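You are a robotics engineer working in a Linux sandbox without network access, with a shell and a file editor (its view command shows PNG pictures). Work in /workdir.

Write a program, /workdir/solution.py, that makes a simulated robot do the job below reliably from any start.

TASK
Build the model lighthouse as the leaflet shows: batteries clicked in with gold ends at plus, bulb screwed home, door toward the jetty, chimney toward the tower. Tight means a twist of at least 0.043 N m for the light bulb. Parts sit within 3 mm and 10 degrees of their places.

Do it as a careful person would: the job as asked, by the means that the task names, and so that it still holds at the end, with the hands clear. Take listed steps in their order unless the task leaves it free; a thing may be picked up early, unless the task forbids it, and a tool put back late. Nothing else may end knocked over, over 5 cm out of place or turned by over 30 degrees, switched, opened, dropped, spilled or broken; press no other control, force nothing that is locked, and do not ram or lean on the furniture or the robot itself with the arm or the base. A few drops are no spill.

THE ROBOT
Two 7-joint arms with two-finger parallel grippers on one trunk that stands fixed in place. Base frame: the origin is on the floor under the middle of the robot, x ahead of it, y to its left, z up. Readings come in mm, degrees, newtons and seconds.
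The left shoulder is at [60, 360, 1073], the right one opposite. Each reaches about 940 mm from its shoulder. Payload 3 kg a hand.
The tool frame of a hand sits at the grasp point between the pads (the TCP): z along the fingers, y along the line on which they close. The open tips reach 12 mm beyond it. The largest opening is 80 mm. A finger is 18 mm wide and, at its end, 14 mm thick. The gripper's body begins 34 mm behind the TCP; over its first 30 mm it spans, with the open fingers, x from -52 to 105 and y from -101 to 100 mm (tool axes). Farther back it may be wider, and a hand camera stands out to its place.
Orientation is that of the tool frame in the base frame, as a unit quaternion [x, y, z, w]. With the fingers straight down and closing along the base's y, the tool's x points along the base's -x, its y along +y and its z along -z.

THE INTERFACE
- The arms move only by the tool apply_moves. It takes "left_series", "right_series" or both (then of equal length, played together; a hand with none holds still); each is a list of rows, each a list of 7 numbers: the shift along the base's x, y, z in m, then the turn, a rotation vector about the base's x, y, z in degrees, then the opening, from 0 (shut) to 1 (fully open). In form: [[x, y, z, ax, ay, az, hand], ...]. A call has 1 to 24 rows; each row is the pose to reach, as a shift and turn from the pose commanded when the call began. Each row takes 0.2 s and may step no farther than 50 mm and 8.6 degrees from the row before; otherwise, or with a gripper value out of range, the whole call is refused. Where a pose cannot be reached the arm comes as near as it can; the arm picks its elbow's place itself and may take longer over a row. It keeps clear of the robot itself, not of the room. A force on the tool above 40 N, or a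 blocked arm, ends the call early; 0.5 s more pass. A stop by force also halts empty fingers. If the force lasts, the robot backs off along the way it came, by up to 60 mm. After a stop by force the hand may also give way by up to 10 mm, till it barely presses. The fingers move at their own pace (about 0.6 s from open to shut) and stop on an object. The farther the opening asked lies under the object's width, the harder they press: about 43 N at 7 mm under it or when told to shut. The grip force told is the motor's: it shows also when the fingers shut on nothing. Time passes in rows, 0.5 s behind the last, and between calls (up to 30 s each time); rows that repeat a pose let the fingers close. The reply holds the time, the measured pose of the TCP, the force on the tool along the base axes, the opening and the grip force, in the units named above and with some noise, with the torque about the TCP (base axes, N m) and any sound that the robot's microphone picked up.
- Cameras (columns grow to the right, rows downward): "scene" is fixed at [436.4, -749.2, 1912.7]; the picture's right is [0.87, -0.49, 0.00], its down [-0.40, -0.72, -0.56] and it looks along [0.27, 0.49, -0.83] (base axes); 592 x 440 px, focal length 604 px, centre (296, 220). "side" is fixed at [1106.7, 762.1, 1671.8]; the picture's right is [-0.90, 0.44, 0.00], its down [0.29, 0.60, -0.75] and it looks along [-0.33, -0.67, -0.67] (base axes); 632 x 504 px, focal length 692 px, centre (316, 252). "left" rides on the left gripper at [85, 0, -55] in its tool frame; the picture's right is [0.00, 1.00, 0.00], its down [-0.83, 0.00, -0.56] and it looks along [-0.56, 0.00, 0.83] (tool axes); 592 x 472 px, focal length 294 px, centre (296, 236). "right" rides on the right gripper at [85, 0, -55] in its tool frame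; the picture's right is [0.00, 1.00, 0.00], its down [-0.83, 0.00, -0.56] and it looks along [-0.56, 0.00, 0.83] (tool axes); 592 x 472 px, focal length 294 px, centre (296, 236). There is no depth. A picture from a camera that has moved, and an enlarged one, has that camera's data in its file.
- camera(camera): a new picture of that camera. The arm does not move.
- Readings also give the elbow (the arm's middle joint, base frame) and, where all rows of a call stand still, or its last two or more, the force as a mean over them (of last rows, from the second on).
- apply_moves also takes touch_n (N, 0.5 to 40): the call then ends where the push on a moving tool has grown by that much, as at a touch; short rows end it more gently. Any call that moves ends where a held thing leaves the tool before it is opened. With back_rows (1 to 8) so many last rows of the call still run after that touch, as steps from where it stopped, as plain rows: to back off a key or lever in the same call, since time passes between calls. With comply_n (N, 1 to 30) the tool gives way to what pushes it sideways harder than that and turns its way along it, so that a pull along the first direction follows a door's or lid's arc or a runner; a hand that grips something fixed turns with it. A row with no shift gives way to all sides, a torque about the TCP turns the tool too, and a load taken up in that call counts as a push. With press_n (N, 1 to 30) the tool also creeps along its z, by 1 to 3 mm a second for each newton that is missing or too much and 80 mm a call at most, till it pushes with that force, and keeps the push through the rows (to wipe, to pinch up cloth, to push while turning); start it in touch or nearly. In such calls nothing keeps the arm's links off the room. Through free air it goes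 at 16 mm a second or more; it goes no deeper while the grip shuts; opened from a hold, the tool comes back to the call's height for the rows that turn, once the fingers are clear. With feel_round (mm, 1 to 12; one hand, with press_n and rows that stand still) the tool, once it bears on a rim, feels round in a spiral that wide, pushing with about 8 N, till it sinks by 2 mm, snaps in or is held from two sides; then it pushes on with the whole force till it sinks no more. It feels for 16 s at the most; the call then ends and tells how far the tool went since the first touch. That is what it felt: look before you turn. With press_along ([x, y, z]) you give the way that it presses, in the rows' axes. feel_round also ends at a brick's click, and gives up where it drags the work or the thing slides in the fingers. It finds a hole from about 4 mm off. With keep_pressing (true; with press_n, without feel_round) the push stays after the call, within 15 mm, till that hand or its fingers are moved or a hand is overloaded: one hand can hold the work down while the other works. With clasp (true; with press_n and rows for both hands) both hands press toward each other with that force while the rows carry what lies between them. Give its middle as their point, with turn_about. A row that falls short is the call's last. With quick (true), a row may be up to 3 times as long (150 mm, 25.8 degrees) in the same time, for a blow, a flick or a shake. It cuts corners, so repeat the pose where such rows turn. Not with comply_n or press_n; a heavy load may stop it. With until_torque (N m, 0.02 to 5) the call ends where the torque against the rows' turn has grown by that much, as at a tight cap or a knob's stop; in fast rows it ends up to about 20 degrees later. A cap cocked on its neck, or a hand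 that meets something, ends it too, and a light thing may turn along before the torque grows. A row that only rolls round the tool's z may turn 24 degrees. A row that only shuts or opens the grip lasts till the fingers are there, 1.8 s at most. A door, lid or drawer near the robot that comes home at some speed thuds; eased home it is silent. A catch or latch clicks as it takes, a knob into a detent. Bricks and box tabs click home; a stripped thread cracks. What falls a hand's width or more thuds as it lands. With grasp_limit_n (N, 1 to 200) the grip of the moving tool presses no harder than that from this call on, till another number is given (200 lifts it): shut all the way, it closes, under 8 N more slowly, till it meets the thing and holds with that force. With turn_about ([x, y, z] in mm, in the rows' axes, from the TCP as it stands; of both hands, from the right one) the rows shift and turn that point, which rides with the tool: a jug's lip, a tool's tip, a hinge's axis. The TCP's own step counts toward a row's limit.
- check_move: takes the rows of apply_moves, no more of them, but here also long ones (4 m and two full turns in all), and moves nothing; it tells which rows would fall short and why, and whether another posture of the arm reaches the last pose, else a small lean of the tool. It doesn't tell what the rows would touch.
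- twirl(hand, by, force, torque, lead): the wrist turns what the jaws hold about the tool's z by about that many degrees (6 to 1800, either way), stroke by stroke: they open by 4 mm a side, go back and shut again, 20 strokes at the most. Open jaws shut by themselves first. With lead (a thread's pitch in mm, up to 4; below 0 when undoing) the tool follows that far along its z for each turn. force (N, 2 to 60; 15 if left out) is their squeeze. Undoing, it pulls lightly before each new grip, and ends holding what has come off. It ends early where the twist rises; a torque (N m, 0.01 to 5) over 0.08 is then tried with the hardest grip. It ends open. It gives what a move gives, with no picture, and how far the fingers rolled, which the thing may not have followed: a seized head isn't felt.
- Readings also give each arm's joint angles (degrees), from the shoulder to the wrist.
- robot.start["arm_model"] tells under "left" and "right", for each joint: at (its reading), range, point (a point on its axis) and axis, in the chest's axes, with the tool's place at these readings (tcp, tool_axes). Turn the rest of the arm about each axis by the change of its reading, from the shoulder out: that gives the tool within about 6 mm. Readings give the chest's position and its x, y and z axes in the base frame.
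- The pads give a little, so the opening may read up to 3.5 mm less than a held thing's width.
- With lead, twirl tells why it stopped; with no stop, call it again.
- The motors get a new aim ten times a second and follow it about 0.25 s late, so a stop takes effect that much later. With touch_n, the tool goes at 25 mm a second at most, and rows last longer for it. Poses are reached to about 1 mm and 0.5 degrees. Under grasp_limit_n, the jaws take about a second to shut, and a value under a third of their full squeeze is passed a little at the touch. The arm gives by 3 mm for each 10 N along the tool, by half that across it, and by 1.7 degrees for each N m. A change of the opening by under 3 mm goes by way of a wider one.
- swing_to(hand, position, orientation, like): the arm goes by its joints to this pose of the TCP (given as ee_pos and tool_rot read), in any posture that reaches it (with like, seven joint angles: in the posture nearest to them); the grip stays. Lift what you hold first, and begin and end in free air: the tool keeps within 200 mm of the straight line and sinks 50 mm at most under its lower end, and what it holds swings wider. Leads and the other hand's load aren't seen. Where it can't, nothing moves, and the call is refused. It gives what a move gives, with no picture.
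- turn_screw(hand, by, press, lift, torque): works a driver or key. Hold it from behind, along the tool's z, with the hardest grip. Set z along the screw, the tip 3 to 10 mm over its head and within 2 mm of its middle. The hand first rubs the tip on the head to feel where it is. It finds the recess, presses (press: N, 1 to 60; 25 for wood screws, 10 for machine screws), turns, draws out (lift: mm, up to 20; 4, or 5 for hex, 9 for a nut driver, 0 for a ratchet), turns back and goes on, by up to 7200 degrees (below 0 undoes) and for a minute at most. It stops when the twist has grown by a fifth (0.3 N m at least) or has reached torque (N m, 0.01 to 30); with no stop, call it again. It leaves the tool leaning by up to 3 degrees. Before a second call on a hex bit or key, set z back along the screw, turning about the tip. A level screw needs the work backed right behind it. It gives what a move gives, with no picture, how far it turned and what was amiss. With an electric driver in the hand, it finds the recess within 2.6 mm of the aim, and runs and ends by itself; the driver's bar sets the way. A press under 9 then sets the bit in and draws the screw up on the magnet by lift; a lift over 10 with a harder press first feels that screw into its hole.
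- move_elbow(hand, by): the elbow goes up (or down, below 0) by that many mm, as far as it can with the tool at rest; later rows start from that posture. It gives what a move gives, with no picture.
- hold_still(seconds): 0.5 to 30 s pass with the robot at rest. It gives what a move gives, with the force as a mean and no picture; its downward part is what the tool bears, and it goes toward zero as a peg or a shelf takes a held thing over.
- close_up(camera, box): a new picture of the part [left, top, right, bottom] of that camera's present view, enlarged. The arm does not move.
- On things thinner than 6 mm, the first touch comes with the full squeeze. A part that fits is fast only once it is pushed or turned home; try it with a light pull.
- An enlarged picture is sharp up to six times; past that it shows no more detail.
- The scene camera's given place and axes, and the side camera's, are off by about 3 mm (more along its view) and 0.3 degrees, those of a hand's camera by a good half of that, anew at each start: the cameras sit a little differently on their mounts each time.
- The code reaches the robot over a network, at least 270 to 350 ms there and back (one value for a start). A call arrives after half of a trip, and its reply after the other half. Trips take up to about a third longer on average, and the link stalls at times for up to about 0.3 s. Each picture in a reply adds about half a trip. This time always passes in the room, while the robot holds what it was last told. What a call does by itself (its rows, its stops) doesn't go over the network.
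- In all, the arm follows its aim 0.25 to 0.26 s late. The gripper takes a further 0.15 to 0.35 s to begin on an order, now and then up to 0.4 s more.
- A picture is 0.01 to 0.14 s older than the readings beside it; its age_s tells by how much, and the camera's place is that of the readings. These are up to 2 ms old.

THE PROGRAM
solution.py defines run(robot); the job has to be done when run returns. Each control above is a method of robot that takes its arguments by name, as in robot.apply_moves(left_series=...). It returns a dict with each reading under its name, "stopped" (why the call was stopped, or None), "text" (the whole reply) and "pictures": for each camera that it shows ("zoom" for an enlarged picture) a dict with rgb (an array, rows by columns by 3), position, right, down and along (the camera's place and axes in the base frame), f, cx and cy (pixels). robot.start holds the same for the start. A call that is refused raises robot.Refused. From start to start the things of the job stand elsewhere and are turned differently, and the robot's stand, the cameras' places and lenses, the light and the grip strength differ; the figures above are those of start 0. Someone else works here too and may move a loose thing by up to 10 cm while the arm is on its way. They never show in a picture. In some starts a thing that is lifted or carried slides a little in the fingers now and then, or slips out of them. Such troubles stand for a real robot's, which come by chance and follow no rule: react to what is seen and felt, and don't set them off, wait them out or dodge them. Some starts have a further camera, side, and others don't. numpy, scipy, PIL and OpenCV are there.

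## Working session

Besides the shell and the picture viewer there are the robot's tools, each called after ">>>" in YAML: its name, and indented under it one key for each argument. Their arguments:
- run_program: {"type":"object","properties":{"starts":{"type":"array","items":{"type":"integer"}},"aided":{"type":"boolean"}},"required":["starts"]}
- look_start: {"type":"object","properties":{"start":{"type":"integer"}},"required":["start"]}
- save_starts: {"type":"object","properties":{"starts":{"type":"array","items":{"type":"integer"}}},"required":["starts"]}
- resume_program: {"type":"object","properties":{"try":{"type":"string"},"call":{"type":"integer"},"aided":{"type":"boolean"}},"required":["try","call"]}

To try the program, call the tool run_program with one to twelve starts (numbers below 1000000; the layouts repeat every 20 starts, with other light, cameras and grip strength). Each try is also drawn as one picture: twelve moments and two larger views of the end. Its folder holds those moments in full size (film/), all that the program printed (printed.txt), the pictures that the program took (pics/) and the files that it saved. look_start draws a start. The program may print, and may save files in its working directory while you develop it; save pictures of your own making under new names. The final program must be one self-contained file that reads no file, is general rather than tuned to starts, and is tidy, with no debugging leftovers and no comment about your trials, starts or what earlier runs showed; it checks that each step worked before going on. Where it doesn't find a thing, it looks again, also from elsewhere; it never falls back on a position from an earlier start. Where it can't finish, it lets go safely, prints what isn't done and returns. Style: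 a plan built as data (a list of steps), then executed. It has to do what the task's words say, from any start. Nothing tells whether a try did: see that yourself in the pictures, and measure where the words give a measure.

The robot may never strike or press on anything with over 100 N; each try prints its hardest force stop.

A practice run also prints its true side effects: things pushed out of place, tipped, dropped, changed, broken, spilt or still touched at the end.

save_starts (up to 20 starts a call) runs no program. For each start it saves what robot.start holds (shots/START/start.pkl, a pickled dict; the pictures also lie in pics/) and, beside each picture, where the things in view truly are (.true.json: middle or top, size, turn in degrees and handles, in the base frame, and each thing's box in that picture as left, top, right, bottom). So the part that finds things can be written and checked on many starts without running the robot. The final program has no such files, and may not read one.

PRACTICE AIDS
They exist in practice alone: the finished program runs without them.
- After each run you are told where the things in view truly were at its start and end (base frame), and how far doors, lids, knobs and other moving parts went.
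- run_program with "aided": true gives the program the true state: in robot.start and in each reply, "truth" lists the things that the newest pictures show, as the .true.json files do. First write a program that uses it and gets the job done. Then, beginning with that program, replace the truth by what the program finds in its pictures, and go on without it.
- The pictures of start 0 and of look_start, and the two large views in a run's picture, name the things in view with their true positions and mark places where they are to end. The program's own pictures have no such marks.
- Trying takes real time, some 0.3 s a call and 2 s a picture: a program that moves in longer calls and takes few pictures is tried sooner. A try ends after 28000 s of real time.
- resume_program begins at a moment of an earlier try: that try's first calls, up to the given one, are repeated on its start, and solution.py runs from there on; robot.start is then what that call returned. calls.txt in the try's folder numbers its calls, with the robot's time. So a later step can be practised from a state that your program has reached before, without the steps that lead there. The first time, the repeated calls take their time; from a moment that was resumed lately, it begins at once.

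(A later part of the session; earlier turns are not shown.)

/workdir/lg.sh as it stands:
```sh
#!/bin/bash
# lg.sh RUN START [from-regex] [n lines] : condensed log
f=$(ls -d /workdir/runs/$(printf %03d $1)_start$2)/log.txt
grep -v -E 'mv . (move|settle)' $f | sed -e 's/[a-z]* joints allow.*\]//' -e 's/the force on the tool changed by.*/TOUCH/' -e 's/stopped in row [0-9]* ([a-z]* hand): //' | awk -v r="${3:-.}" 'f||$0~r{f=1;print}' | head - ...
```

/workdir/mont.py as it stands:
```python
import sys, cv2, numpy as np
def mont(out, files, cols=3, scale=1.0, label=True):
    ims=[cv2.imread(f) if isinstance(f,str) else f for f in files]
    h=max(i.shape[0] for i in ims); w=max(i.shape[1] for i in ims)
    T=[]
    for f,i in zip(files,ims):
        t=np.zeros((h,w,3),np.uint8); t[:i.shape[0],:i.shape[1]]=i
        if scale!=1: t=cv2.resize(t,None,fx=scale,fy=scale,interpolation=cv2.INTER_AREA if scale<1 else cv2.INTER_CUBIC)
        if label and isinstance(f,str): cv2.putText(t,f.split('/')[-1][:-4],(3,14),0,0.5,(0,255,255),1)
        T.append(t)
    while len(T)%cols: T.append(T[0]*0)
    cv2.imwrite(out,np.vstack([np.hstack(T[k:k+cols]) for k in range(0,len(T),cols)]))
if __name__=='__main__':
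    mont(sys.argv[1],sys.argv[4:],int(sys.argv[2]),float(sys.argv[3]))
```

>>> run_program:
  starts: [2,3,4,5,6,7]
  aided: true

```text
start 2: the program ran to its end; ended at 867 s after 382 calls; force stops 0; side effects: none; picture: runs/015_start2/film.png
truly, at the start (base frame, mm): cottage middle [845.0, -290.0, 764.0], turned -90.0 degrees; cottage roof middle [755.0, -292.0, 768.0], turned -90.0 degrees; chimney middle [687.0, -355.0, 761.0], turned -90.0 degrees; jetty middle [683.0, -280.0, 754.0], turned -90.0 degrees; widest tower drum middle [850.0, 95.0, 760.0], turned -90.0 degrees; wide tower drum middle [760.0, 30.0, 760.0], turned -90.0 degrees; middling tower drum middle [825.0, 170.0, 760.0], turned -90.0 degrees; narrow tower drum middle [760.0, 108.0, 760.0], turned -90.0 degrees; narrowest tower drum middle [747.0, 175.0, 760.0], turned -90.0 degrees; gallery middle [850.0, 8.0, 755.0], turned -90.0 degrees; lantern middle [840.0, -390.0, 765.0], turned -90.0 degrees; lantern dome middle [765.0, -392.0, 766.0], turned -90.0 degrees; battery middle [690.0, 130.0, 756.0], turned -90.0 degrees; battery middle [690.0, 40.0, 756.0], turned -90.0 degrees; light bulb middle [695.0, -415.0, 766.0], turned -90.0 degrees; orange t-shirt middle [717.0, 315.0, 765.0]
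truly, at the end (base frame, mm): cottage middle [760.0, -163.0, 788.0], turned -90.0 degrees; cottage roof middle [760.0, -162.0, 818.0], turned -90.0 degrees; chimney middle [759.0, -144.0, 841.0], turned -90.0 degrees; jetty middle [691.0, -155.0, 763.0], turned -90.0 degrees; widest tower drum middle [760.0, -69.0, 784.0], turned -142.0 degrees; wide tower drum middle [760.0, -69.0, 808.0], turned -82.0 degrees; middling tower drum middle [760.0, -68.0, 832.0], turned -143.0 degrees; narrow tower drum middle [760.0, -69.0, 856.0], turned -165.0 degrees; narrowest tower drum middle [760.0, -69.0, 879.0], turned 113.0 degrees; gallery middle [760.0, -68.0, 899.0], turned -97.0 degrees; lantern middle [759.0, -68.0, 916.0], turned -9.0 degrees; lantern dome middle [759.0, -68.0, 945.0], turned 21.0 degrees; battery middle [748.0, -163.0, 782.0], turned -89.0 degrees; battery middle [772.0, -163.0, 782.0], turned -90.0 degrees; light bulb middle [760.0, -69.0, 909.0], turned 47.0 degrees; teal t-shirt middle [698.0, -555.0, 762.0]
366s widest drum, attempt 1: the fingers shut to 0 mm, not to 56 mm
373s widest drum, attempt 2: it is no longer where it was seen
614s gallery, attempt 1: it doesn't sit in the fingers as it was taken
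867s The lighthouse is built.

start 3: the program ran to its end; ended at 860 s after 387 calls; force stops 0; side effects: none; picture: runs/015_start3/film.png
truly, at the start (base frame, mm): cottage middle [845.0, -290.0, 764.0], turned -90.0 degrees; cottage roof middle [755.0, -292.0, 768.0], turned -90.0 degrees; chimney middle [687.0, -355.0, 761.0], turned -90.0 degrees; jetty middle [683.0, -280.0, 754.0], turned -90.0 degrees; widest tower drum middle [850.0, 95.0, 760.0], turned -90.0 degrees; wide tower drum middle [760.0, 30.0, 760.0], turned -90.0 degrees; middling tower drum middle [825.0, 170.0, 760.0], turned -90.0 degrees; narrow tower drum middle [760.0, 108.0, 760.0], turned -90.0 degrees; narrowest tower drum middle [747.0, 175.0, 760.0], turned -90.0 degrees; gallery middle [850.0, 8.0, 755.0], turned -90.0 degrees; lantern middle [840.0, -390.0, 765.0], turned -90.0 degrees; lantern dome middle [765.0, -392.0, 766.0], turned -90.0 degrees; battery middle [690.0, 130.0, 756.0], turned -90.0 degrees; battery middle [690.0, 40.0, 756.0], turned -90.0 degrees; light bulb middle [695.0, -415.0, 766.0], turned -90.0 degrees; model island middle [740.0, -120.0, 825.0], turned -90.0 degrees
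truly, at the end (base frame, mm): cottage middle [759.0, -161.0, 788.0], turned -90.0 degrees; cottage roof middle [760.0, -161.0, 818.0], turned -90.0 degrees; chimney middle [760.0, -143.0, 841.0], turned -89.0 degrees; jetty middle [691.0, -155.0, 763.0], turned -90.0 degrees; widest tower drum middle [759.0, -68.0, 784.0], turned -79.0 degrees; wide tower drum middle [759.0, -68.0, 808.0], turned -80.0 degrees; middling tower drum middle [760.0, -68.0, 832.0], turned -79.0 degrees; narrow tower drum middle [759.0, -68.0, 856.0], turned -160.0 degrees; narrowest tower drum middle [759.0, -68.0, 879.0], turned 155.0 degrees; gallery middle [759.0, -68.0, 899.0], turned -74.0 degrees; lantern middle [758.0, -67.0, 916.0], turned -10.0 degrees; lantern dome middle [759.0, -68.0, 945.0], turned 20.0 degrees; battery middle [748.0, -162.0, 783.0], turned -90.0 degrees; battery middle [772.0, -162.0, 782.0], turned -90.0 degrees; light bulb middle [759.0, -68.0, 909.0], turned 43.0 degrees; teal t-shirt middle [698.0, -555.0, 762.0]
454s middling drum, attempt 1: the fingers shut to 1 mm, not to 46 mm
465s middling drum, attempt 2: it is no longer where it was seen
860s The lighthouse is built.

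start 4: the program ran to its end; ended at 791 s after 345 calls; force stops 0; side effects: none; picture: runs/015_start4/film.png
truly, at the start (base frame, mm): cottage middle [845.0, -290.0, 764.0], turned -90.0 degrees; cottage roof middle [755.0, -292.0, 768.0], turned -90.0 degrees; chimney middle [687.0, -355.0, 761.0], turned -90.0 degrees; jetty middle [683.0, -280.0, 754.0], turned -90.0 degrees; widest tower drum middle [850.0, 95.0, 760.0], turned -90.0 degrees; wide tower drum middle [760.0, 30.0, 760.0], turned -90.0 degrees; middling tower drum middle [825.0, 170.0, 760.0], turned -90.0 degrees; narrow tower drum middle [760.0, 108.0, 760.0], turned -90.0 degrees; narrowest tower drum middle [747.0, 175.0, 760.0], turned -90.0 degrees; gallery middle [850.0, 8.0, 755.0], turned -90.0 degrees; lantern middle [840.0, -390.0, 765.0], turned -90.0 degrees; lantern dome middle [765.0, -392.0, 766.0], turned -90.0 degrees; battery middle [690.0, 130.0, 756.0], turned -90.0 degrees; battery middle [690.0, 40.0, 756.0], turned -90.0 degrees; light bulb middle [695.0, -415.0, 766.0], turned -90.0 degrees; orange t-shirt middle [717.0, 315.0, 765.0]
truly, at the end (base frame, mm): cottage middle [759.0, -162.0, 788.0], turned -90.0 degrees; cottage roof middle [760.0, -162.0, 818.0], turned -90.0 degrees; chimney middle [760.0, -144.0, 841.0], turned -90.0 degrees; jetty middle [691.0, -156.0, 763.0], turned -89.0 degrees; widest tower drum middle [760.0, -68.0, 784.0], turned -60.0 degrees; wide tower drum middle [760.0, -68.0, 808.0], turned -80.0 degrees; middling tower drum middle [760.0, -68.0, 832.0], turned -141.0 degrees; narrow tower drum middle [760.0, -69.0, 856.0], turned -171.0 degrees; narrowest tower drum middle [760.0, -69.0, 879.0],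 turned 161.0 degrees; gallery middle [760.0, -69.0, 899.0], turned -76.0 degrees; lantern middle [760.0, -68.0, 916.0], turned -10.0 degrees; lantern dome middle [759.0, -68.0, 945.0], turned 20.0 degrees; battery middle [748.0, -163.0, 782.0], turned -91.0 degrees; battery middle [772.0, -163.0, 782.0], turned -90.0 degrees; light bulb middle [760.0, -69.0, 909.0], turned 43.0 degrees; teal t-shirt middle [698.0, -555.0, 762.0]
791s The lighthouse is built.

start 5: the program ran to its end; ended at 841 s after 359 calls; force stops 0; side effects: none; picture: runs/015_start5/film.png
truly, at the start (base frame, mm): cottage middle [845.0, -290.0, 764.0], turned -90.0 degrees; cottage roof middle [755.0, -292.0, 768.0], turned -90.0 degrees; chimney middle [687.0, -355.0, 761.0], turned -90.0 degrees; jetty middle [683.0, -280.0, 754.0], turned -90.0 degrees; widest tower drum middle [850.0, 95.0, 760.0], turned -90.0 degrees; wide tower drum middle [760.0, 30.0, 760.0], turned -90.0 degrees; middling tower drum middle [825.0, 170.0, 760.0], turned -90.0 degrees; narrow tower drum middle [760.0, 108.0, 760.0], turned -90.0 degrees; narrowest tower drum middle [747.0, 175.0, 760.0], turned -90.0 degrees; gallery middle [850.0, 8.0, 755.0], turned -90.0 degrees; lantern middle [840.0, -390.0, 765.0], turned -90.0 degrees; lantern dome middle [765.0, -392.0, 766.0], turned -90.0 degrees; battery middle [690.0, 130.0, 756.0], turned -90.0 degrees; battery middle [690.0, 40.0, 756.0], turned -90.0 degrees; light bulb middle [695.0, -415.0, 766.0], turned -90.0 degrees; model island middle [740.0, -120.0, 825.0], turned -90.0 degrees
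truly, at the end (base frame, mm): cottage middle [761.0, -162.0, 788.0], turned -90.0 degrees; cottage roof middle [761.0, -162.0, 818.0], turned -90.0 degrees; chimney middle [761.0, -144.0, 841.0], turned -90.0 degrees; jetty middle [691.0, -155.0, 763.0], turned -90.0 degrees; widest tower drum middle [761.0, -68.0, 784.0], turned -60.0 degrees; wide tower drum middle [760.0, -68.0, 808.0], turned -70.0 degrees; middling tower drum middle [760.0, -68.0, 832.0], turned -140.0 degrees; narrow tower drum middle [760.0, -68.0, 856.0], turned -161.0 degrees; narrowest tower drum middle [760.0, -68.0, 879.0], turned 160.0 degrees; gallery middle [760.0, -68.0, 899.0], turned -82.0 degrees; lantern middle [760.0, -68.0, 916.0], turned -3.0 degrees; lantern dome middle [759.0, -68.0, 945.0], turned 31.0 degrees; battery middle [748.0, -162.0, 782.0], turned -90.0 degrees; battery middle [772.0, -162.0, 782.0], turned -89.0 degrees; light bulb middle [761.0, -68.0, 909.0], turned 44.0 degrees; teal t-shirt middle [698.0, -555.0, 762.0]
570s gallery, attempt 1: it doesn't sit in the fingers as it was taken
841s The lighthouse is built.

start 6: the program ran to its end; ended at 927 s after 410 calls; force stops 0; side effects: none; picture: runs/015_start6/film.png
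truly, at the start (base frame, mm): cottage middle [845.0, -290.0, 764.0], turned -90.0 degrees; cottage roof middle [755.0, -292.0, 768.0], turned -90.0 degrees; chimney middle [687.0, -355.0, 761.0], turned -90.0 degrees; jetty middle [683.0, -280.0, 754.0], turned -90.0 degrees; widest tower drum middle [850.0, 95.0, 760.0], turned -90.0 degrees; wide tower drum middle [760.0, 30.0, 760.0], turned -90.0 degrees; middling tower drum middle [825.0, 170.0, 760.0], turned -90.0 degrees; narrow tower drum middle [760.0, 108.0, 760.0], turned -90.0 degrees; narrowest tower drum middle [747.0, 175.0, 760.0], turned -90.0 degrees; gallery middle [850.0, 8.0, 755.0], turned -90.0 degrees; lantern middle [840.0, -390.0, 765.0], turned -90.0 degrees; lantern dome middle [765.0, -392.0, 766.0], turned -90.0 degrees; battery middle [690.0, 130.0, 756.0], turned -90.0 degrees; battery middle [690.0, 40.0, 756.0], turned -90.0 degrees; light bulb middle [695.0, -415.0, 766.0], turned -90.0 degrees; orange t-shirt middle [717.0, 315.0, 765.0]
truly, at the end (base frame, mm): cottage middle [761.0, -163.0, 788.0], turned -91.0 degrees; cottage roof middle [761.0, -163.0, 818.0], turned -91.0 degrees; chimney middle [761.0, -145.0, 841.0], turned -91.0 degrees; jetty middle [691.0, -155.0, 763.0], turned -91.0 degrees; widest tower drum middle [761.0, -69.0, 784.0], turned -149.0 degrees; wide tower drum middle [761.0, -69.0, 808.0], turned -81.0 degrees; middling tower drum middle [761.0, -69.0, 832.0], turned -141.0 degrees; narrow tower drum middle [761.0, -69.0, 856.0], turned -171.0 degrees; narrowest tower drum middle [761.0, -69.0, 879.0], turned 157.0 degrees; gallery middle [761.0, -69.0, 899.0], turned -87.0 degrees; lantern middle [760.0, -68.0, 916.0], turned -10.0 degrees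; lantern dome middle [760.0, -69.0, 945.0], turned 28.0 degrees; battery middle [748.0, -163.0, 782.0], turned -90.0 degrees; battery middle [772.0, -163.0, 782.0], turned -91.0 degrees; light bulb middle [761.0, -69.0, 909.0], turned 43.0 degrees; teal t-shirt middle [698.0, -555.0, 762.0]
376s widest drum, attempt 1: the fingers shut to 0 mm, not to 56 mm
384s widest drum, attempt 2: it is no longer where it was seen
625s gallery, attempt 1: the fingers met something on their way down
646s gallery, attempt 2: it doesn't sit in the fingers as it was taken
927s The lighthouse is built.

start 7: the program ran to its end; ended at 993 s after 421 calls; force stops 0; side effects: none; picture: runs/015_start7/film.png
truly, at the start (base frame, mm): cottage middle [845.0, -290.0, 764.0], turned -90.0 degrees; cottage roof middle [755.0, -292.0, 768.0], turned -90.0 degrees; chimney middle [687.0, -355.0, 761.0], turned -90.0 degrees; jetty middle [683.0, -280.0, 754.0], turned -90.0 degrees; widest tower drum middle [850.0, 95.0, 760.0], turned -90.0 degrees; wide tower drum middle [760.0, 30.0, 760.0], turned -90.0 degrees; middling tower drum middle [825.0, 170.0, 760.0], turned -90.0 degrees; narrow tower drum middle [760.0, 108.0, 760.0], turned -90.0 degrees; narrowest tower drum middle [747.0, 175.0, 760.0], turned -90.0 degrees; gallery middle [850.0, 8.0, 755.0], turned -90.0 degrees; lantern middle [840.0, -390.0, 765.0], turned -90.0 degrees; lantern dome middle [765.0, -392.0, 766.0], turned -90.0 degrees; battery middle [690.0, 130.0, 756.0], turned -90.0 degrees; battery middle [690.0, 40.0, 756.0], turned -90.0 degrees; light bulb middle [695.0, -415.0, 766.0], turned -90.0 degrees; orange t-shirt middle [717.0, 315.0, 765.0]
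truly, at the end (base frame, mm): cottage middle [760.0, -162.0, 788.0], turned -90.0 degrees; cottage roof middle [760.0, -163.0, 818.0], turned -90.0 degrees; chimney middle [760.0, -145.0, 841.0], turned -90.0 degrees; jetty middle [690.0, -155.0, 763.0], turned -90.0 degrees; widest tower drum middle [760.0, -69.0, 784.0], turned -61.0 degrees; wide tower drum middle [760.0, -68.0, 808.0], turned -80.0 degrees; middling tower drum middle [760.0, -69.0, 832.0], turned -141.0 degrees; narrow tower drum middle [760.0, -69.0, 856.0], turned -171.0 degrees; narrowest tower drum middle [760.0, -68.0, 879.0], turned 159.0 degrees; gallery middle [760.0, -68.0, 899.0], turned -92.0 degrees; lantern middle [761.0, -69.0, 916.0], turned -50.0 degrees; lantern dome middle [760.0, -68.0, 945.0], turned 20.0 degrees; battery middle [748.0, -163.0, 782.0], turned -91.0 degrees; battery middle [772.0, -163.0, 782.0], turned -90.0 degrees; light bulb middle [760.0, -69.0, 909.0], turned 42.0 degrees; teal t-shirt middle [698.0, -555.0, 762.0]
186s battery, attempt 1: the right arm stopped: stopped in row 5 (right hand): the held thing left the tool; the commanded pose is now the measured one
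581s gallery, attempt 1: it doesn't sit in the fingers as it was taken
611s gallery, attempt 2: it doesn't sit in the fingers as it was taken
865s lantern, attempt 1: the right arm stopped: stopped in row 10 (right hand): the held thing left the tool; the commanded pose is now the measured one
873s lantern, attempt 2: it is no longer where it was seen
993s The lighthouse is built.
```

```bash
cd /workdir; ./lg.sh 15 2 'PLAN widest' 14 | grep -v survey; ./lg.sh 15 2 'PLAN widest' 60 | grep -E 'TRUE|PLAN'| head -8; echo; ./lg.sh 15 3 'PLAN middl' 40 | grep -E 'TRUE|PLAN|PRINT'; echo;  ./lg.sh 15 6 'PLAN widest' 40 | grep -E 'TRUE|PLAN|PRINT'; echo; ./lg.sh 15 7 'PLAN batt' 22; echo; ./lg.sh 15 7 'PLAN lantern' 40 | grep -v survey
```

```text
341/172 PLAN widest drum left 55.5 cost 7.4 rise 76.3 [ 847.5   96.5  773.4 -200.    -0.    28. ] [ 757.   -68.4  797.4 -180.    -0.    28. ]
357/177   LOC 39 take widest drum q0.98 c1.00 [850.3  94.3 747.5] d [ 0.1 -1.2  0. ] [0. 0. 0.] 0.1s
361/179     mv l take<build [ 847.2   95.5  772.7 -200.     0.2   28.2] F [-0.1, -0.3, 0.5] w 72.3
366/180     mv l set_opening<take<build [ 847.1   95.3  772.7 -200.     0.2   28.1] F [0.0, -1.2, -0.4] w 0.0
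366/180 PRINT widest drum, attempt 1: the fingers shut to 0 mm, not to 56 mm
368/181     mv l set_opening<free_hands<build [ 847.1   95.3  772.7 -200.     0.2   28.1] F [-0.9, -0.2, -0.4] w 6.1
370/182     mv l lift<free_hands [ 847.3   96.1  802.1 -200.     0.2   28.1] F [-0.3, 0.8, 0.2] w 6.1
370/182 PLAN widest drum left 55.5 cost 9.2 rise 76.3 [ 847.6   93.4  773.4 -160.    -0.    28. ] [ 757.   -68.4  797.4 -180.    -0.    28. ]
373/184   TRUE widest tower drum [813.0, 108.0, 760.0] -81.0 0
373/184   LOC 40 take widest drum q0.20 c0.62 [850.6  94.2 747.5] d [ 0.3 -0.2 -0. ] [-0.  0.  0.] 0.1s
373/184 PRINT widest drum, attempt 2: it is no longer where it was seen
376/185     mv l lift<free_hands [ 847.4   92.4  863.9 -160.2    0.1   28.1] F [-0.1, 0.7, -0.5] w 71.9
341/172 PLAN widest drum left 55.5 cost 7.4 rise 76.3 [ 847.5   96.5  773.4 -200.    -0.    28. ] [ 757.   -68.4  797.4 -180.    -0.    28. ]
370/182 PLAN widest drum left 55.5 cost 9.2 rise 76.3 [ 847.6   93.4  773.4 -160.    -0.    28. ] [ 757.   -68.4  797.4 -180.    -0.    28. ]
373/184   TRUE widest tower drum [813.0, 108.0, 760.0] -81.0 0
404/201 PLAN widest drum left 55.5 cost 7.0 rise 78.0 [ 810.9  107.5  773.  -140.    -0.    22. ] [ 757.7  -67.7  797.  -200.     0.    22. ]
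425/210   TRUE widest tower drum [759.0, -69.0, 927.0] -141.0 0
440/217   TRUE cottage [760.0, -163.0, 788.0] -89.0 0
440/217   TRUE chimney [759.0, -144.0, 841.0] -90.0 0
440/217   TRUE widest tower drum [759.0, -68.0, 784.0] -141.0 0

434/219 PLAN middling drum left 45.9 cost 3.7 rise 29.9 [ 823.3  168.7  773.6 -140.     0.    22. ] [ 757.2  -67.6  845.6 -189.7    0.    22. ]
454/228 PRINT middling drum, attempt 1: the fingers shut to 1 mm, not to 46 mm
457/230 PLAN middling drum left 45.9 cost 5.1 rise 31.3 [823.6 168.7 773.1  30.   -0.  -15. ] [758.1 -67.2 845.1 -29.7  -0.  -15. ]
465/233   TRUE middling tower drum [832.0, 89.0, 760.0] -88.0 0
465/233 PRINT middling drum, attempt 2: it is no longer where it was seen
495/248 PLAN middling drum left 45.9 cost 4.4 rise 29.9 [ 829.5   88.9  773.6 -200.     0.    22. ] [ 757.2  -67.6  845.6 -189.7    0.    22. ]
521/261   TRUE middling tower drum [759.0, -68.0, 929.0] -79.0 0
539/271   TRUE cottage [759.0, -161.0, 788.0] -90.0 0
539/271   TRUE cottage roof [760.0, -161.0, 818.0] -90.0 0
539/271   TRUE chimney [759.0, -143.0, 841.0] -89.0 0
539/271   TRUE jetty [691.0, -155.0, 763.0] -90.0 0
539/271   TRUE widest tower drum [759.0, -68.0, 784.0] -79.0 0
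539/271   TRUE middling tower drum [759.0, -68.0, 832.0] -79.0 0
539/271   TRUE model island [740.0, -120.0, 825.0] -90.0 0
539/271 PLAN narrow drum left 41.1 cost 2.4 rise 5.9 [ 759.   104.9  773.6 -110.    -0.    22. ] [ 757.2  -68.   869.6 -179.7    0.    22. ]

344/174 PLAN widest drum left 55.5 cost 8.1 rise 74.4 [ 847.3   94.6  773.6 -190.    -0.    33. ] [ 756.8  -69.2  797.6 -170.2   -0.    33. ]
376/187 PRINT widest drum, attempt 1: the fingers shut to 0 mm, not to 56 mm
380/189 PLAN widest drum left 55.5 cost 9.7 rise 74.4 [ 847.4   93.   773.6 -150.    -0.    33. ] [ 756.8  -69.2  797.6 -170.2   -0.    33. ]
384/191   TRUE widest tower drum [811.0, 100.0, 760.0] -96.0 0
384/191 PRINT widest drum, attempt 2: it is no longer where it was seen
414/208 PLAN widest drum left 55.5 cost 6.5 rise 78.0 [ 809.2   98.2  773.2 -150.     0.    22. ] [ 757.9  -67.8  797.2 -200.2    0.    22. ]
435/217   TRUE widest tower drum [760.0, -67.0, 928.0] -146.0 0
452/226   TRUE widest tower drum [760.0, -69.0, 784.0] -149.0 0
452/226 PLAN wide drum left 50.7 cost 5.8 rise 53.6 [759.2  31.  773.2 -60.   -0.  -22. ] [758.6 -66.9 821.2 -50.2  -0.  -22. ]
483/240   TRUE wide tower drum [761.0, -69.0, 928.0] -81.0 0

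109/50 PLAN battery right 14.2 cost 3.9 rise 6.1 [690.5  40.3 765.1  89.7   0.    0. ] [ 772.2 -162.3  791.9   89.9    0.    -0. ]
125/54   LOC 21 take battery q0.96 c1.00 [690.2  40.2 748.1] d [-0.3 -0.1  0. ] [0.  0.  0.1] 0.1s
137/61     mv r take<build [690.6  40.3 765.3  89.7   0.2   0.3] F [1.1, 0.7, 0.4] w 27.9
139/62     mv r set_opening<take<build [690.3  40.4 765.5  89.8   0.2   0.3] F [-0.7, 0.0, 0.1] w 12.9
141/63     mv r lift<take [689.9  40.1 785.7  89.7   0.2   0.3] F [0.4, 1.0, -0.2] w 12.9
146/65   TRUE battery [771.0, -163.0, 808.0] -90.0 0
146/65   LOC 22 check_hold battery q0.98 c1.00 [ 771.4 -162.2  800.5] d [0.1 0.1 0.7] [0.  0.5 0.1] 0.1s
158/72     mv r insert<build [ 772.4 -162.1  797.2   90.2   -0.1    0.7] F [-0.2, -0.9, -0.5] w 12.9
159/73     mv r set_opening<let_go<click_in [ 772.4 -162.1  797.2   90.2   -0.1    0.7] F [-0.3, 0.7, -0.7] w 20.9
161/74     mv r lift<let_go [ 772.2 -161.7  842.4   90.2   -0.1    0.7] F [-0.4, -0.3, 0.6] w 20.9
168/77     mv r click_in<build [ 774.1 -162.6  801.4   89.7   -0.3   -0.2] F [0.4, -0.6, 0.9] w 0.0 heard: snap TOUCH
170/78     mv r lift<click_in [ 774.  -162.5  846.    89.7   -0.3   -0.2] F [0.0, -0.4, -0.6] w 0.0
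170/79   TRUE battery [772.0, -163.0, 782.0] -90.0 17
170/79   TRUE model island [740.0, -121.0, 825.0] -90.0 0
170/79   LOC 23 check_seat battery q0.94 c0.70 [ 772.2 -162.5  774.8] d [ 0.  -0.2 -0.1] [ 0.2  0.  -0.1] 0.1s
170/79 PLAN battery right 14.2 cost 9.2 rise 11.2 [690.7 129.  767.   89.7   0.  -15. ] [ 748.2 -163.8  793.8   89.9    0.   -15. ]
176/81   LOC 24 take battery q0.92 c1.00 [690.2 130.6 748.1] d [-0.5  0.   0. ] [ 0.  -0.  -0.1] 0.2s
181/83     mv r take<build [690.8 129.6 766.6  89.7  -0.4 -15. ] F [-0.2, -0.4, 0.0] w 28.1
183/84     mv r set_opening<take<build [690.4 129.7 766.7  89.8  -0.3 -15. ] F [-0.3, 0.3, -0.1] w 12.8
186/85     mv r lift<take [690.7 129.3 786.   89.8  -0.5 -15.1] F [1.1, -0.1, 0.1] w 0.1 the held thing left the tool; the commanded pose is now the
186/85 PRINT battery, attempt 1: the right arm stopped: the held thing left the tool; the commanded pose is now the measured one
187/86     mv r set_opening<free_hands<build [690.7 129.3 786.   89.8  -0.5 -15.1] F [0.3, -0.6, 0.8] w 8.0

838/354 PLAN lantern right 38 cost 2.4 rise 0.0 [ 839.2 -390.3  775.8  -10.    -0.    -8. ] [760.1 -69.1 926.8  69.9   0.   -8. ]
850/357   LOC 73 take lantern q0.75 c1.00 [ 840.1 -390.4  747.7] d [0.1 0.1 0. ] [-0. -0. -0.] 0.2s
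858/361     mv r take<build [ 839.3 -390.   775.4  -10.     0.1   -8.3] F [-1.1, 0.2, -0.8] w 54.0
860/362     mv r set_opening<take<build [ 839.3 -390.   775.5  -10.     0.1   -8.3] F [-0.8, -0.2, 0.3] w 37.3
862/363     mv r lift<take [ 839.1 -390.4  795.   -10.     0.1   -8.3] F [0.2, -0.6, 0.1] w 37.3
865/364 PRINT lantern, attempt 1: the right arm stopped: the held thing left the tool; the commanded pose is now the measured one
867/365     mv r set_opening<free_hands<build [ 805.1 -254.5  878.7   24.1    0.2   -8.6] F [-0.7, -0.5, 0.1] w 29.3
869/366     mv r lift<free_hands [ 805.1 -254.5  908.2   24.1    0.2   -8.6] F [-0.9, -0.1, -0.2] w 29.3
869/366 PLAN lantern right 38 cost 2.4 rise 0.0 [ 839.3 -390.2  775.8  -10.    -0.    -8. ] [760.1 -69.1 926.8  69.9   0.   -8. ]
873/368   TRUE lantern [825.0, -338.0, 765.0] -70.0 0
873/368   LOC 74 take lantern q0.19 c1.00 [ 839.9 -390.6  747.7] d [-0.2 -0.2 -0. ] [-0. -0.  0.] 0.2s
873/368 PRINT lantern, attempt 2: it is no longer where it was seen
876/369     mv r lift<free_hands [ 839.1 -390.1  866.7   -9.8   -0.2   -7.8] F [-0.5, 0.2, -0.1] w 54.3
907/383 PLAN lantern right 38 cost 1.9 rise 0.0 [ 824.6 -338.   775.8  130.    -0.     8. ] [759.6 -67.9 926.8 149.9   0.    8. ]
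914/385   LOC 80 take lantern q0.79 c1.00 [ 825.4 -338.2  747.7] d [ 0.3  0.4 -0. ] [ 0.  0. -0.] 0.2s
926/392     mv r take<build [ 824.5 -337.6  775.6  130.1    0.1    7.9] F [0.1, 0.9, 0.7] w 54.3
929/393     mv r set_opening<take<build [ 824.5 -337.6  775.6  130.1    0.1    7.9] F [1.4, -0.8, 0.9] w 36.9
931/394     mv r lift<take [ 824.2 -337.6  795.3  130.1    0.1    7.9] F [0.0, 0.8, 0.2] w 36.9
936/396   TRUE lantern [760.0, -68.0, 955.0] -51.0 0
936/396   LOC 81 check_hold lantern q0.75 c1.00 [760.4 -67.6 937.3] d [ 0.1 -0.1 -0.2] [ 0.1 -0.4  0. ] 0.2s
942/398     mv r insert<build [759.6 -68.  927.7 150.1   0.1   8.1] F [0.1, 0.3, 2.2] w 36.9
944/399     mv r set_opening<let_go<leave [759.8 -68.1 926.5 150.1   0.1   8.1] F [-0.1, 1.4, -1.2] w 45.1
946/400     mv r lift<let_go [759.6 -68.  971.5 150.1   0.1   8.1] F [-0.2, -0.3, -0.9] w 45.1
946/401   TRUE wide tower drum [760.0, -69.0, 808.0] -80.0 0
946/401   TRUE narrowest tower drum [760.0, -68.0, 879.0] 159.0 0
946/401   TRUE lantern [761.0, -69.0, 916.0] -50.0 0
946/401   LOC 82 check_seat lantern q0.79 c1.00 [760.4 -68.4 898.3] d [ 0.2 -0.1 -0.3] [ 0.   0.3 -0. ] 0.3s
946/401 PLAN dome right 43.6 cost 2.8 rise 0.0 [ 765.  -391.5  767.3   40.     0.     8. ] [759.6 -67.9 944.6 149.9   0.    8. ]
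954/403   LOC 83 take dome q0.92 c1.00 [ 764.8 -392.5  747.7] d [ 0.5 -0.5  0. ] [-0.  0.  0.] 0.2s
960/406     mv r take<build [ 765.6 -391.3  767.8   39.8    0.2    8. ] F [0.3, -0.4, 0.2] w 59.1
963/407     mv r set_opening<take<build [ 765.6 -391.4  767.9   39.8    0.2    8. ] F [0.2, -1.0, -0.1] w 43.2
965/408     mv r lift<take [ 766.1 -391.7  787.7   39.8    0.2    8. ] F [0.0, 0.1, 0.1] w 43.2
970/410   TRUE lantern dome [760.0, -67.0, 966.0] 20.0 0
970/410   LOC 84 check_hold dome q0.94 c0.85 [760.7 -67.3 947.8] d [-0.5 -0.1  0.3] [ 0.1 -0.1  0. ] 0.3s
979/415     mv r insert<build [759.  -67.3 946.2 149.4   0.1   8.2] F [-0.3, -0.5, 3.1] w 43.2
```

View /workdir/runs/015_start7/film.png

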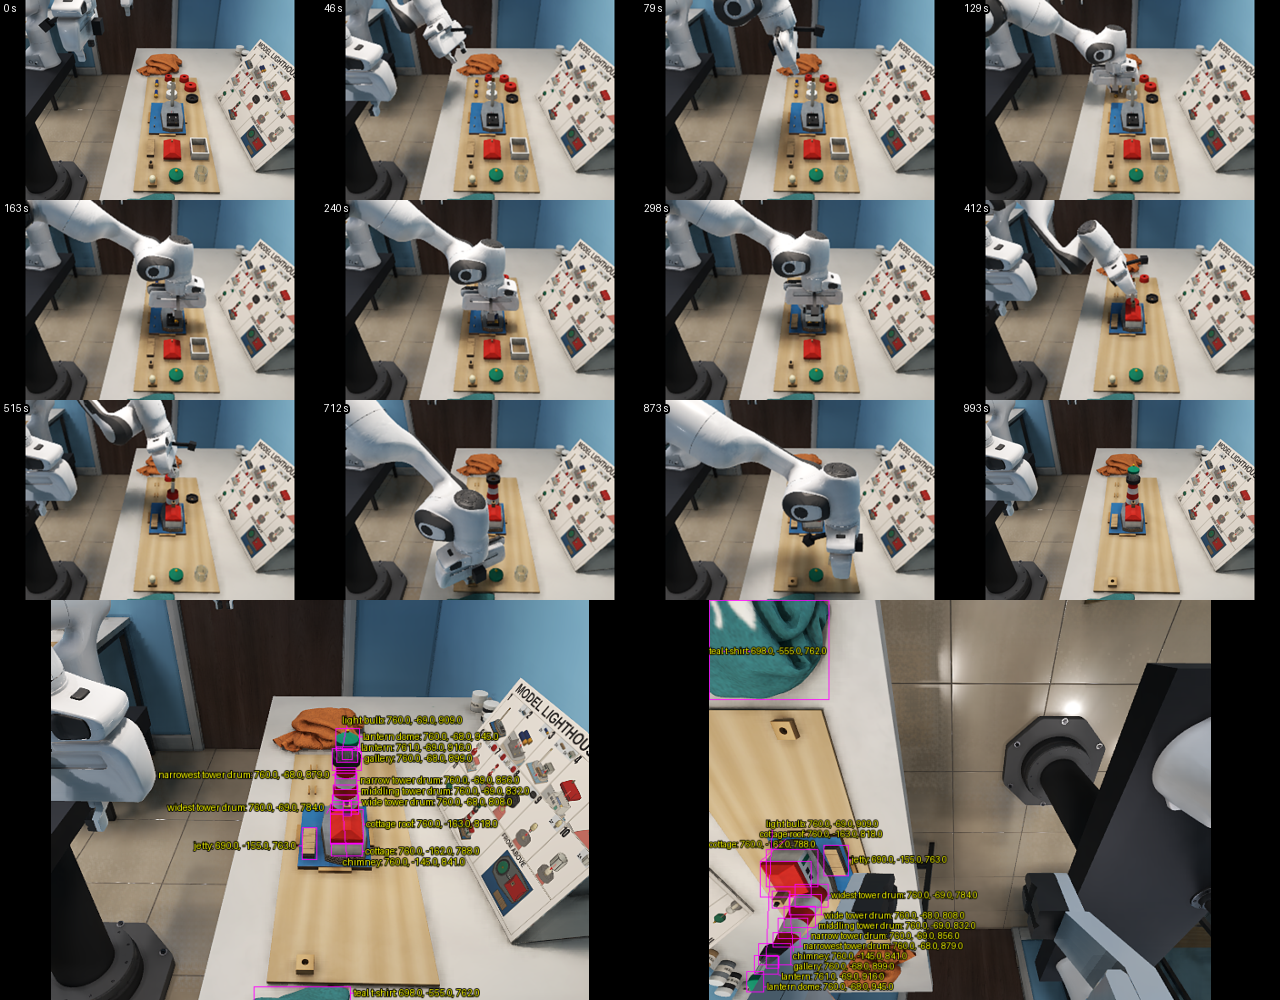

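```bash
cd /workdir && cat > om.py <<'E'
import sys,cv2,glob
from mont import mont
# om.py cols scale run:start:n,n ...
ims=[]
for a in sys.argv[3:]:
    r,s,ns=a.split(':')
    for n in ns.split(','):
        im=cv2.imread(f'runs/{int(r):03d}_start{s}/o{int(n):03d}.jpg'); cv2.putText(im,'s'+s,(3,45),0,0.7,(0,255,255),2); ims.append(im)
mont('v/a.png',ims,int(sys.argv[1]),float(sys.argv[2]))
E
./lg.sh 15 7 'PLAN gallery' 60 | grep -v survey | grep -v -E 'TRUE [^g]'| head -42; for s in 2 3 4 5 6; do grep -E 'LOC.*(hold|seat|take) gallery|TRUE gallery' runs/015_start$s/log.txt | cut -c1-150; done
```

```text
561/270 PLAN gallery left 6 cost 15.3 rise 1.0 [ 859.5   29.5  771.1 -210.    -0.    33. ] [ 761.3  -44.4  915.1 -190.1   -0.    33. ]
568/272   LOC 55 take gallery q0.91 c1.00 [850.2   7.6 747.7] d [-0.3  0.3  0. ] [-0. -0. -0.] 0.2s
572/274     mv l take<build [ 859.4   29.3  771.2 -210.     0.1   33. ] F [0.2, 0.2, 0.7] w 17.7
575/275     mv l set_opening<take<build [ 859.3   29.6  772.1 -209.9   -0.    33. ] F [0.3, 1.5, 3.3] w 5.2
577/276     mv l lift<take [ 858.6   29.2  791.4 -210.    -0.    33. ] F [0.0, -0.3, 0.6] w 5.4
581/278   TRUE gallery [755.0, -66.0, 920.0] -79.0 8
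581/278   LOC 56 check_hold gallery q0.37 c1.00 [756.2 -66.2 912.8] d [-3.3  0.2 -2.7] [-0.1  0.7 -0. ] 0.3s
581/278 PRINT gallery, attempt 1: it doesn't sit in the fingers as it was taken
588/280     mv l put_back<free_hands [ 861.1   29.8  776.  -210.1    0.    33.4] F [0.1, -1.1, 0.9] w 3.6 TOUCH
590/281     mv l set_opening<let_go<put_back [ 859.9   29.7  775.9 -210.1    0.1   33.2] F [0.6, 0.2, 1.0] w 13.5
592/282     mv l lift<let_go [ 861.2   29.7  820.5 -210.1    0.1   33.2] F [0.4, 0.5, -0.2] w 13.5
594/283     mv l lift<free_hands [ 861.    29.6  850.7 -210.1    0.    33.4] F [0.6, 0.4, 0.3] w 13.5
594/283 PLAN gallery left 6 cost 15.3 rise 1.0 [ 861.    29.9  775.  -210.3    0.1   33.4] [ 761.3  -44.4  915.1 -190.1   -0.    33. ]
598/285   TRUE gallery [846.0, 10.0, 755.0] -105.0 0
598/285   LOC 57 take gallery q0.70 c1.00 [847.   10.5 751.6] d [-4.9  2.8  0. ] [-0.  0. -0.] 0.2s
603/287     mv l take<build [ 856.2   33.1  775.5 -210.6    0.    33.3] F [-0.3, -0.5, 0.1] w 17.6
606/288     mv l set_opening<take<build [ 856.5   33.1  775.6 -210.5    0.2   33.4] F [0.2, 0.0, 2.9] w 3.3
608/289     mv l lift<take [ 856.2   32.5  794.9 -210.5    0.1   33.4] F [0.3, -0.2, -0.1] w 3.4
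611/291   TRUE gallery [760.0, -67.0, 918.0] -87.0 5
611/291   LOC 58 check_hold gallery q0.48 c0.88 [760.4 -67.6 916.8] d [ 0.3 -0.   0.5] [-0.   0.3 -0. ] 0.3s
611/291 PRINT gallery, attempt 2: it doesn't sit in the fingers as it was taken
619/293     mv l put_back<free_hands [ 855.5   32.9  776.4 -210.3    0.1   33.5] F [0.5, -0.3, 0.7] w 3.4 TOUCH
621/294     mv l set_opening<let_go<put_back [ 855.6   32.7  775.9 -210.1    0.    33.5] F [-0.1, 0.2, -0.6] w 13.2
623/295     mv l lift<let_go [ 855.9   33.1  820.7 -210.1    0.    33.5] F [-0.1, -0.4, -0.3] w 13.2
625/296     mv l lift<free_hands [ 855.7   32.8  851.5 -210.1    0.    33.5] F [0.7, 0.0, 0.2] w 13.2
638/300   TRUE gallery [845.0, 10.0, 755.0] -107.0 0
651/306 PLAN gallery left 6 cost 14.9 rise 1.0 [ 855.    32.5  771.1 -210.    -0.    33. ] [ 761.3  -44.4  915.1 -190.1   -0.    33. ]
658/308   LOC 62 take gallery q0.91 c1.00 [845.4  10.1 747.7] d [-0.7 -0.3  0. ] [0. 0. 0.] 0.2s
666/312     mv l take<build [ 853.3   33.   771.  -210.    -0.    33. ] F [1.0, -0.1, 0.3] w 18.3
669/313     mv l set_opening<take<build [ 853.6   33.1  771.9 -209.9    0.2   33. ] F [1.3, 0.4, 1.8] w 5.4
671/314     mv l lift<take [ 853.6   32.8  791.  -209.9   -0.    33. ] F [-1.0, 0.5, 0.3] w 5.2
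675/316   TRUE gallery [759.0, -68.0, 923.0] -92.0 3
675/316   LOC 63 check_hold gallery q0.89 c1.00 [759.2 -68.  914.8] d [-2.2  0.  -1. ] [ 0.1 -1.1 -0. ] 0.2s
684/321     mv l insert<build [ 762.8  -44.5  918.2 -189.9    0.7   32. ] F [-0.4, 0.0, 0.5] w 5.2
685/322     mv l set_opening<let_go<leave [ 762.8  -44.6  918.3 -189.9    0.7   32. ] F [-0.3, 0.7, 0.0] w 13.3
688/323     mv l lift<let_go [ 762.2  -44.4  963.3 -189.9    0.7   32. ] F [-0.3, -0.4, -1.0] w 13.3
688/324   TRUE gallery [760.0, -68.0, 899.0] -92.0 0
688/324   LOC 64 check_seat gallery q0.95 c0.91 [760.3 -67.8 891.6] d [-0.1  0.4 -0.1] [-0.1  0.  -0. ] 0.2s
688/324 PLAN bulb right 18 cost 5.4 rise 0.0 [ 694.5 -414.9  777.7  -60.     0.     0. ] [760.4 -68.3 920.5  69.9   0.    0. ]
704/329   LOC 65 take bulb q0.90 c1.00 [ 694.8 -415.4  750.7] d [ 0.2 -0.4  0. ] [-0.  0. -0.] 0.2s
709/331     mv r take<build [ 695.  -415.5  778.3  -60.2   -0.1    0.1] F [-0.1, 0.1, -0.8] w 33.6
712/332     mv r set_opening<take<build [ 695.1 -415.5  778.4  -59.7   -0.     0. ] F [-0.4, -0.9, 0.4] w 16.9
11/4   TRUE gallery [850.0, 8.0, 755.0] -90.0 0
598/291   LOC 65 take gallery q0.87 c1.00 [850.3   7.5 747.5] d [ 0.  -0.5  0. ] [-0.  0.  0.] 0.2s
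614/299   TRUE gallery [759.0, -65.0, 919.0] -82.0 13
614/299   LOC 66 check_hold gallery q0.46 c0.82 [760.9 -67.4 916.8] d [-0.7  0.  -0.2] [ 0.  -3.2 -0. ] 0.3s
631/306   TRUE gallery [847.0, 8.0, 755.0] -106.0 0
631/306   LOC 67 take gallery q0.85 c1.00 [847.1   8.4 749. ] d [-3.1  2.  -0. ] [ 0.  0. -0.] 0.2s
651/317   TRUE gallery [757.0, -68.0, 922.0] -87.0 5
651/317   LOC 68 check_hold gallery q0.62 c1.00 [757.7 -68.1 913.2] d [-0.6  0.2 -3.1] [ 0.1 -1.3  0. ] 0.2s
661/323   TRUE gallery [760.0, -68.0, 899.0] -87.0 0
661/323   LOC 69 check_seat gallery q0.92 c0.91 [759.8 -68.3 891.8] d [0.  0.1 0.2] [-0.   0.1 -0. ] 0.3s
779/341   TRUE gallery [761.0, -68.0, 899.0] -97.0 0
812/356   TRUE gallery [760.0, -68.0, 899.0] -97.0 0
11/4   TRUE gallery [850.0, 8.0, 755.0] -90.0 0
628/316   LOC 63 take gallery q0.88 c1.00 [849.9   7.6 748.1] d [0.3 0.2 0. ] [-0.  0. -0.] 0.3s
643/323   TRUE gallery [759.0, -65.0, 923.0] -73.0 4
643/323   LOC 64 check_hold gallery q0.72 c1.00 [759.6 -65.4 915.6] d [-1.   0.1 -2.1] [0.1 0.1 0. ] 0.3s
653/329   TRUE gallery [759.0, -68.0, 899.0] -74.0 0
653/329   LOC 65 check_seat gallery q0.92 c0.91 [758.9 -67.8 892.2] d [-0.5  0.2  0.1] [-0.1  0.2 -0. ] 0.2s
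11/4   TRUE gallery [850.0, 8.0, 755.0] -90.0 0
550/270   LOC 56 take gallery q0.93 c1.00 [850.9   7.3 747.7] d [ 1.3 -0.6  0. ] [-0. -0. -0.] 0.2s
568/279   TRUE gallery [756.0, -66.0, 922.0] -77.0 8
568/279   LOC 57 check_hold gallery q0.61 c1.00 [756.8 -66.  914.2] d [-3.   0.2 -2.7] [-0.   1.5 -0. ] 0.2s
582/288   TRUE gallery [760.0, -69.0, 899.0] -83.0 0
582/288   LOC 58 check_seat gallery q0.92 c0.90 [760.3 -69.1 891.7] d [ 0.3 -0.8  0.1] [-0.2  0.1 -0. ] 0.3s
706/307   TRUE gallery [760.0, -69.0, 899.0] -76.0 0
11/4   TRUE gallery [850.0, 8.0, 755.0] -90.0 0
552/261   LOC 54 take gallery q0.92 c1.00 [850.    8.  747.9] d [ 0.9 -0.3  0. ] [-0.  0. -0.] 0.2s
570/270   TRUE gallery [755.0, -67.0, 921.0] -84.0 5
570/270   LOC 55 check_hold gallery q0.52 c1.00 [756.4 -67.8 913.9] d [-4.8  0.2 -2.4] [ 0. -3. -0.] 0.3s
587/277   TRUE gallery [845.0, 11.0, 755.0] -106.0 0
587/277   LOC 56 take gallery q0.89 c1.00 [845.1  10.9 748.9] d [-5.3  3.  -0. ] [ 0.  0. -0.] 0.2s
600/283   TRUE gallery [761.0, -68.0, 921.0] -85.0 6
600/283   LOC 57 check_hold gallery q0.64 c1.00 [760.6 -68.1 911.6] d [ 0.2  0.2 -3.6] [ 0.1 -1.4  0. ] 0.2s
617/293   TRUE gallery [760.0, -67.0, 899.0] -85.0 0
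617/293   LOC 58 check_seat gallery q0.93 c0.90 [759.9 -66.9 891.9] d [0.2 0.8 0.1] [-0.   0.1 -0. ] 0.2s
748/316   TRUE gallery [761.0, -68.0, 899.0] -82.0 0
790/336   TRUE gallery [760.0, -68.0, 899.0] -82.0 0
11/4   TRUE gallery [850.0, 8.0, 755.0] -90.0 0
613/302   LOC 65 take gallery q0.93 c1.00 [850.3   7.6 747.7] d [0.1 0.6 0. ] [ 0.  0. -0.] 0.2s
630/312   LOC 66 take gallery q0.91 c1.00 [850.1   7.7 747.7] d [-0.2  0.1  0. ] [-0.  0. -0.] 0.3s
646/320   TRUE gallery [757.0, -67.0, 920.0] -82.0 9
646/320   LOC 67 check_hold gallery q0.39 c0.88 [757.4 -67.8 916.4] d [-2.9  0.  -0.3] [0.  0.5 0. ] 0.2s
672/329   TRUE gallery [845.0, 7.0, 755.0] -105.0 0
691/337   LOC 72 take gallery q0.94 c1.00 [845.5   7.5 747.7] d [-0.2  0.5  0. ] [ 0.  0. -0.] 0.2s
711/348   TRUE gallery [760.0, -68.0, 923.0] -87.0 5
711/348   LOC 73 check_hold gallery q0.69 c1.00 [759.3 -68.8 913.6] d [-0.1  0.1 -2.9] [ 0.1 -1.3  0. ] 0.2s
720/353   TRUE gallery [760.0, -68.0, 899.0] -87.0 0
720/353   LOC 74 check_seat gallery q0.96 c0.86 [759.7 -67.8 892. ] d [-0.3  0.9  0.3] [-0.2  0.1  0. ] 0.3s
848/375   TRUE gallery [761.0, -69.0, 899.0] -87.0 0
```

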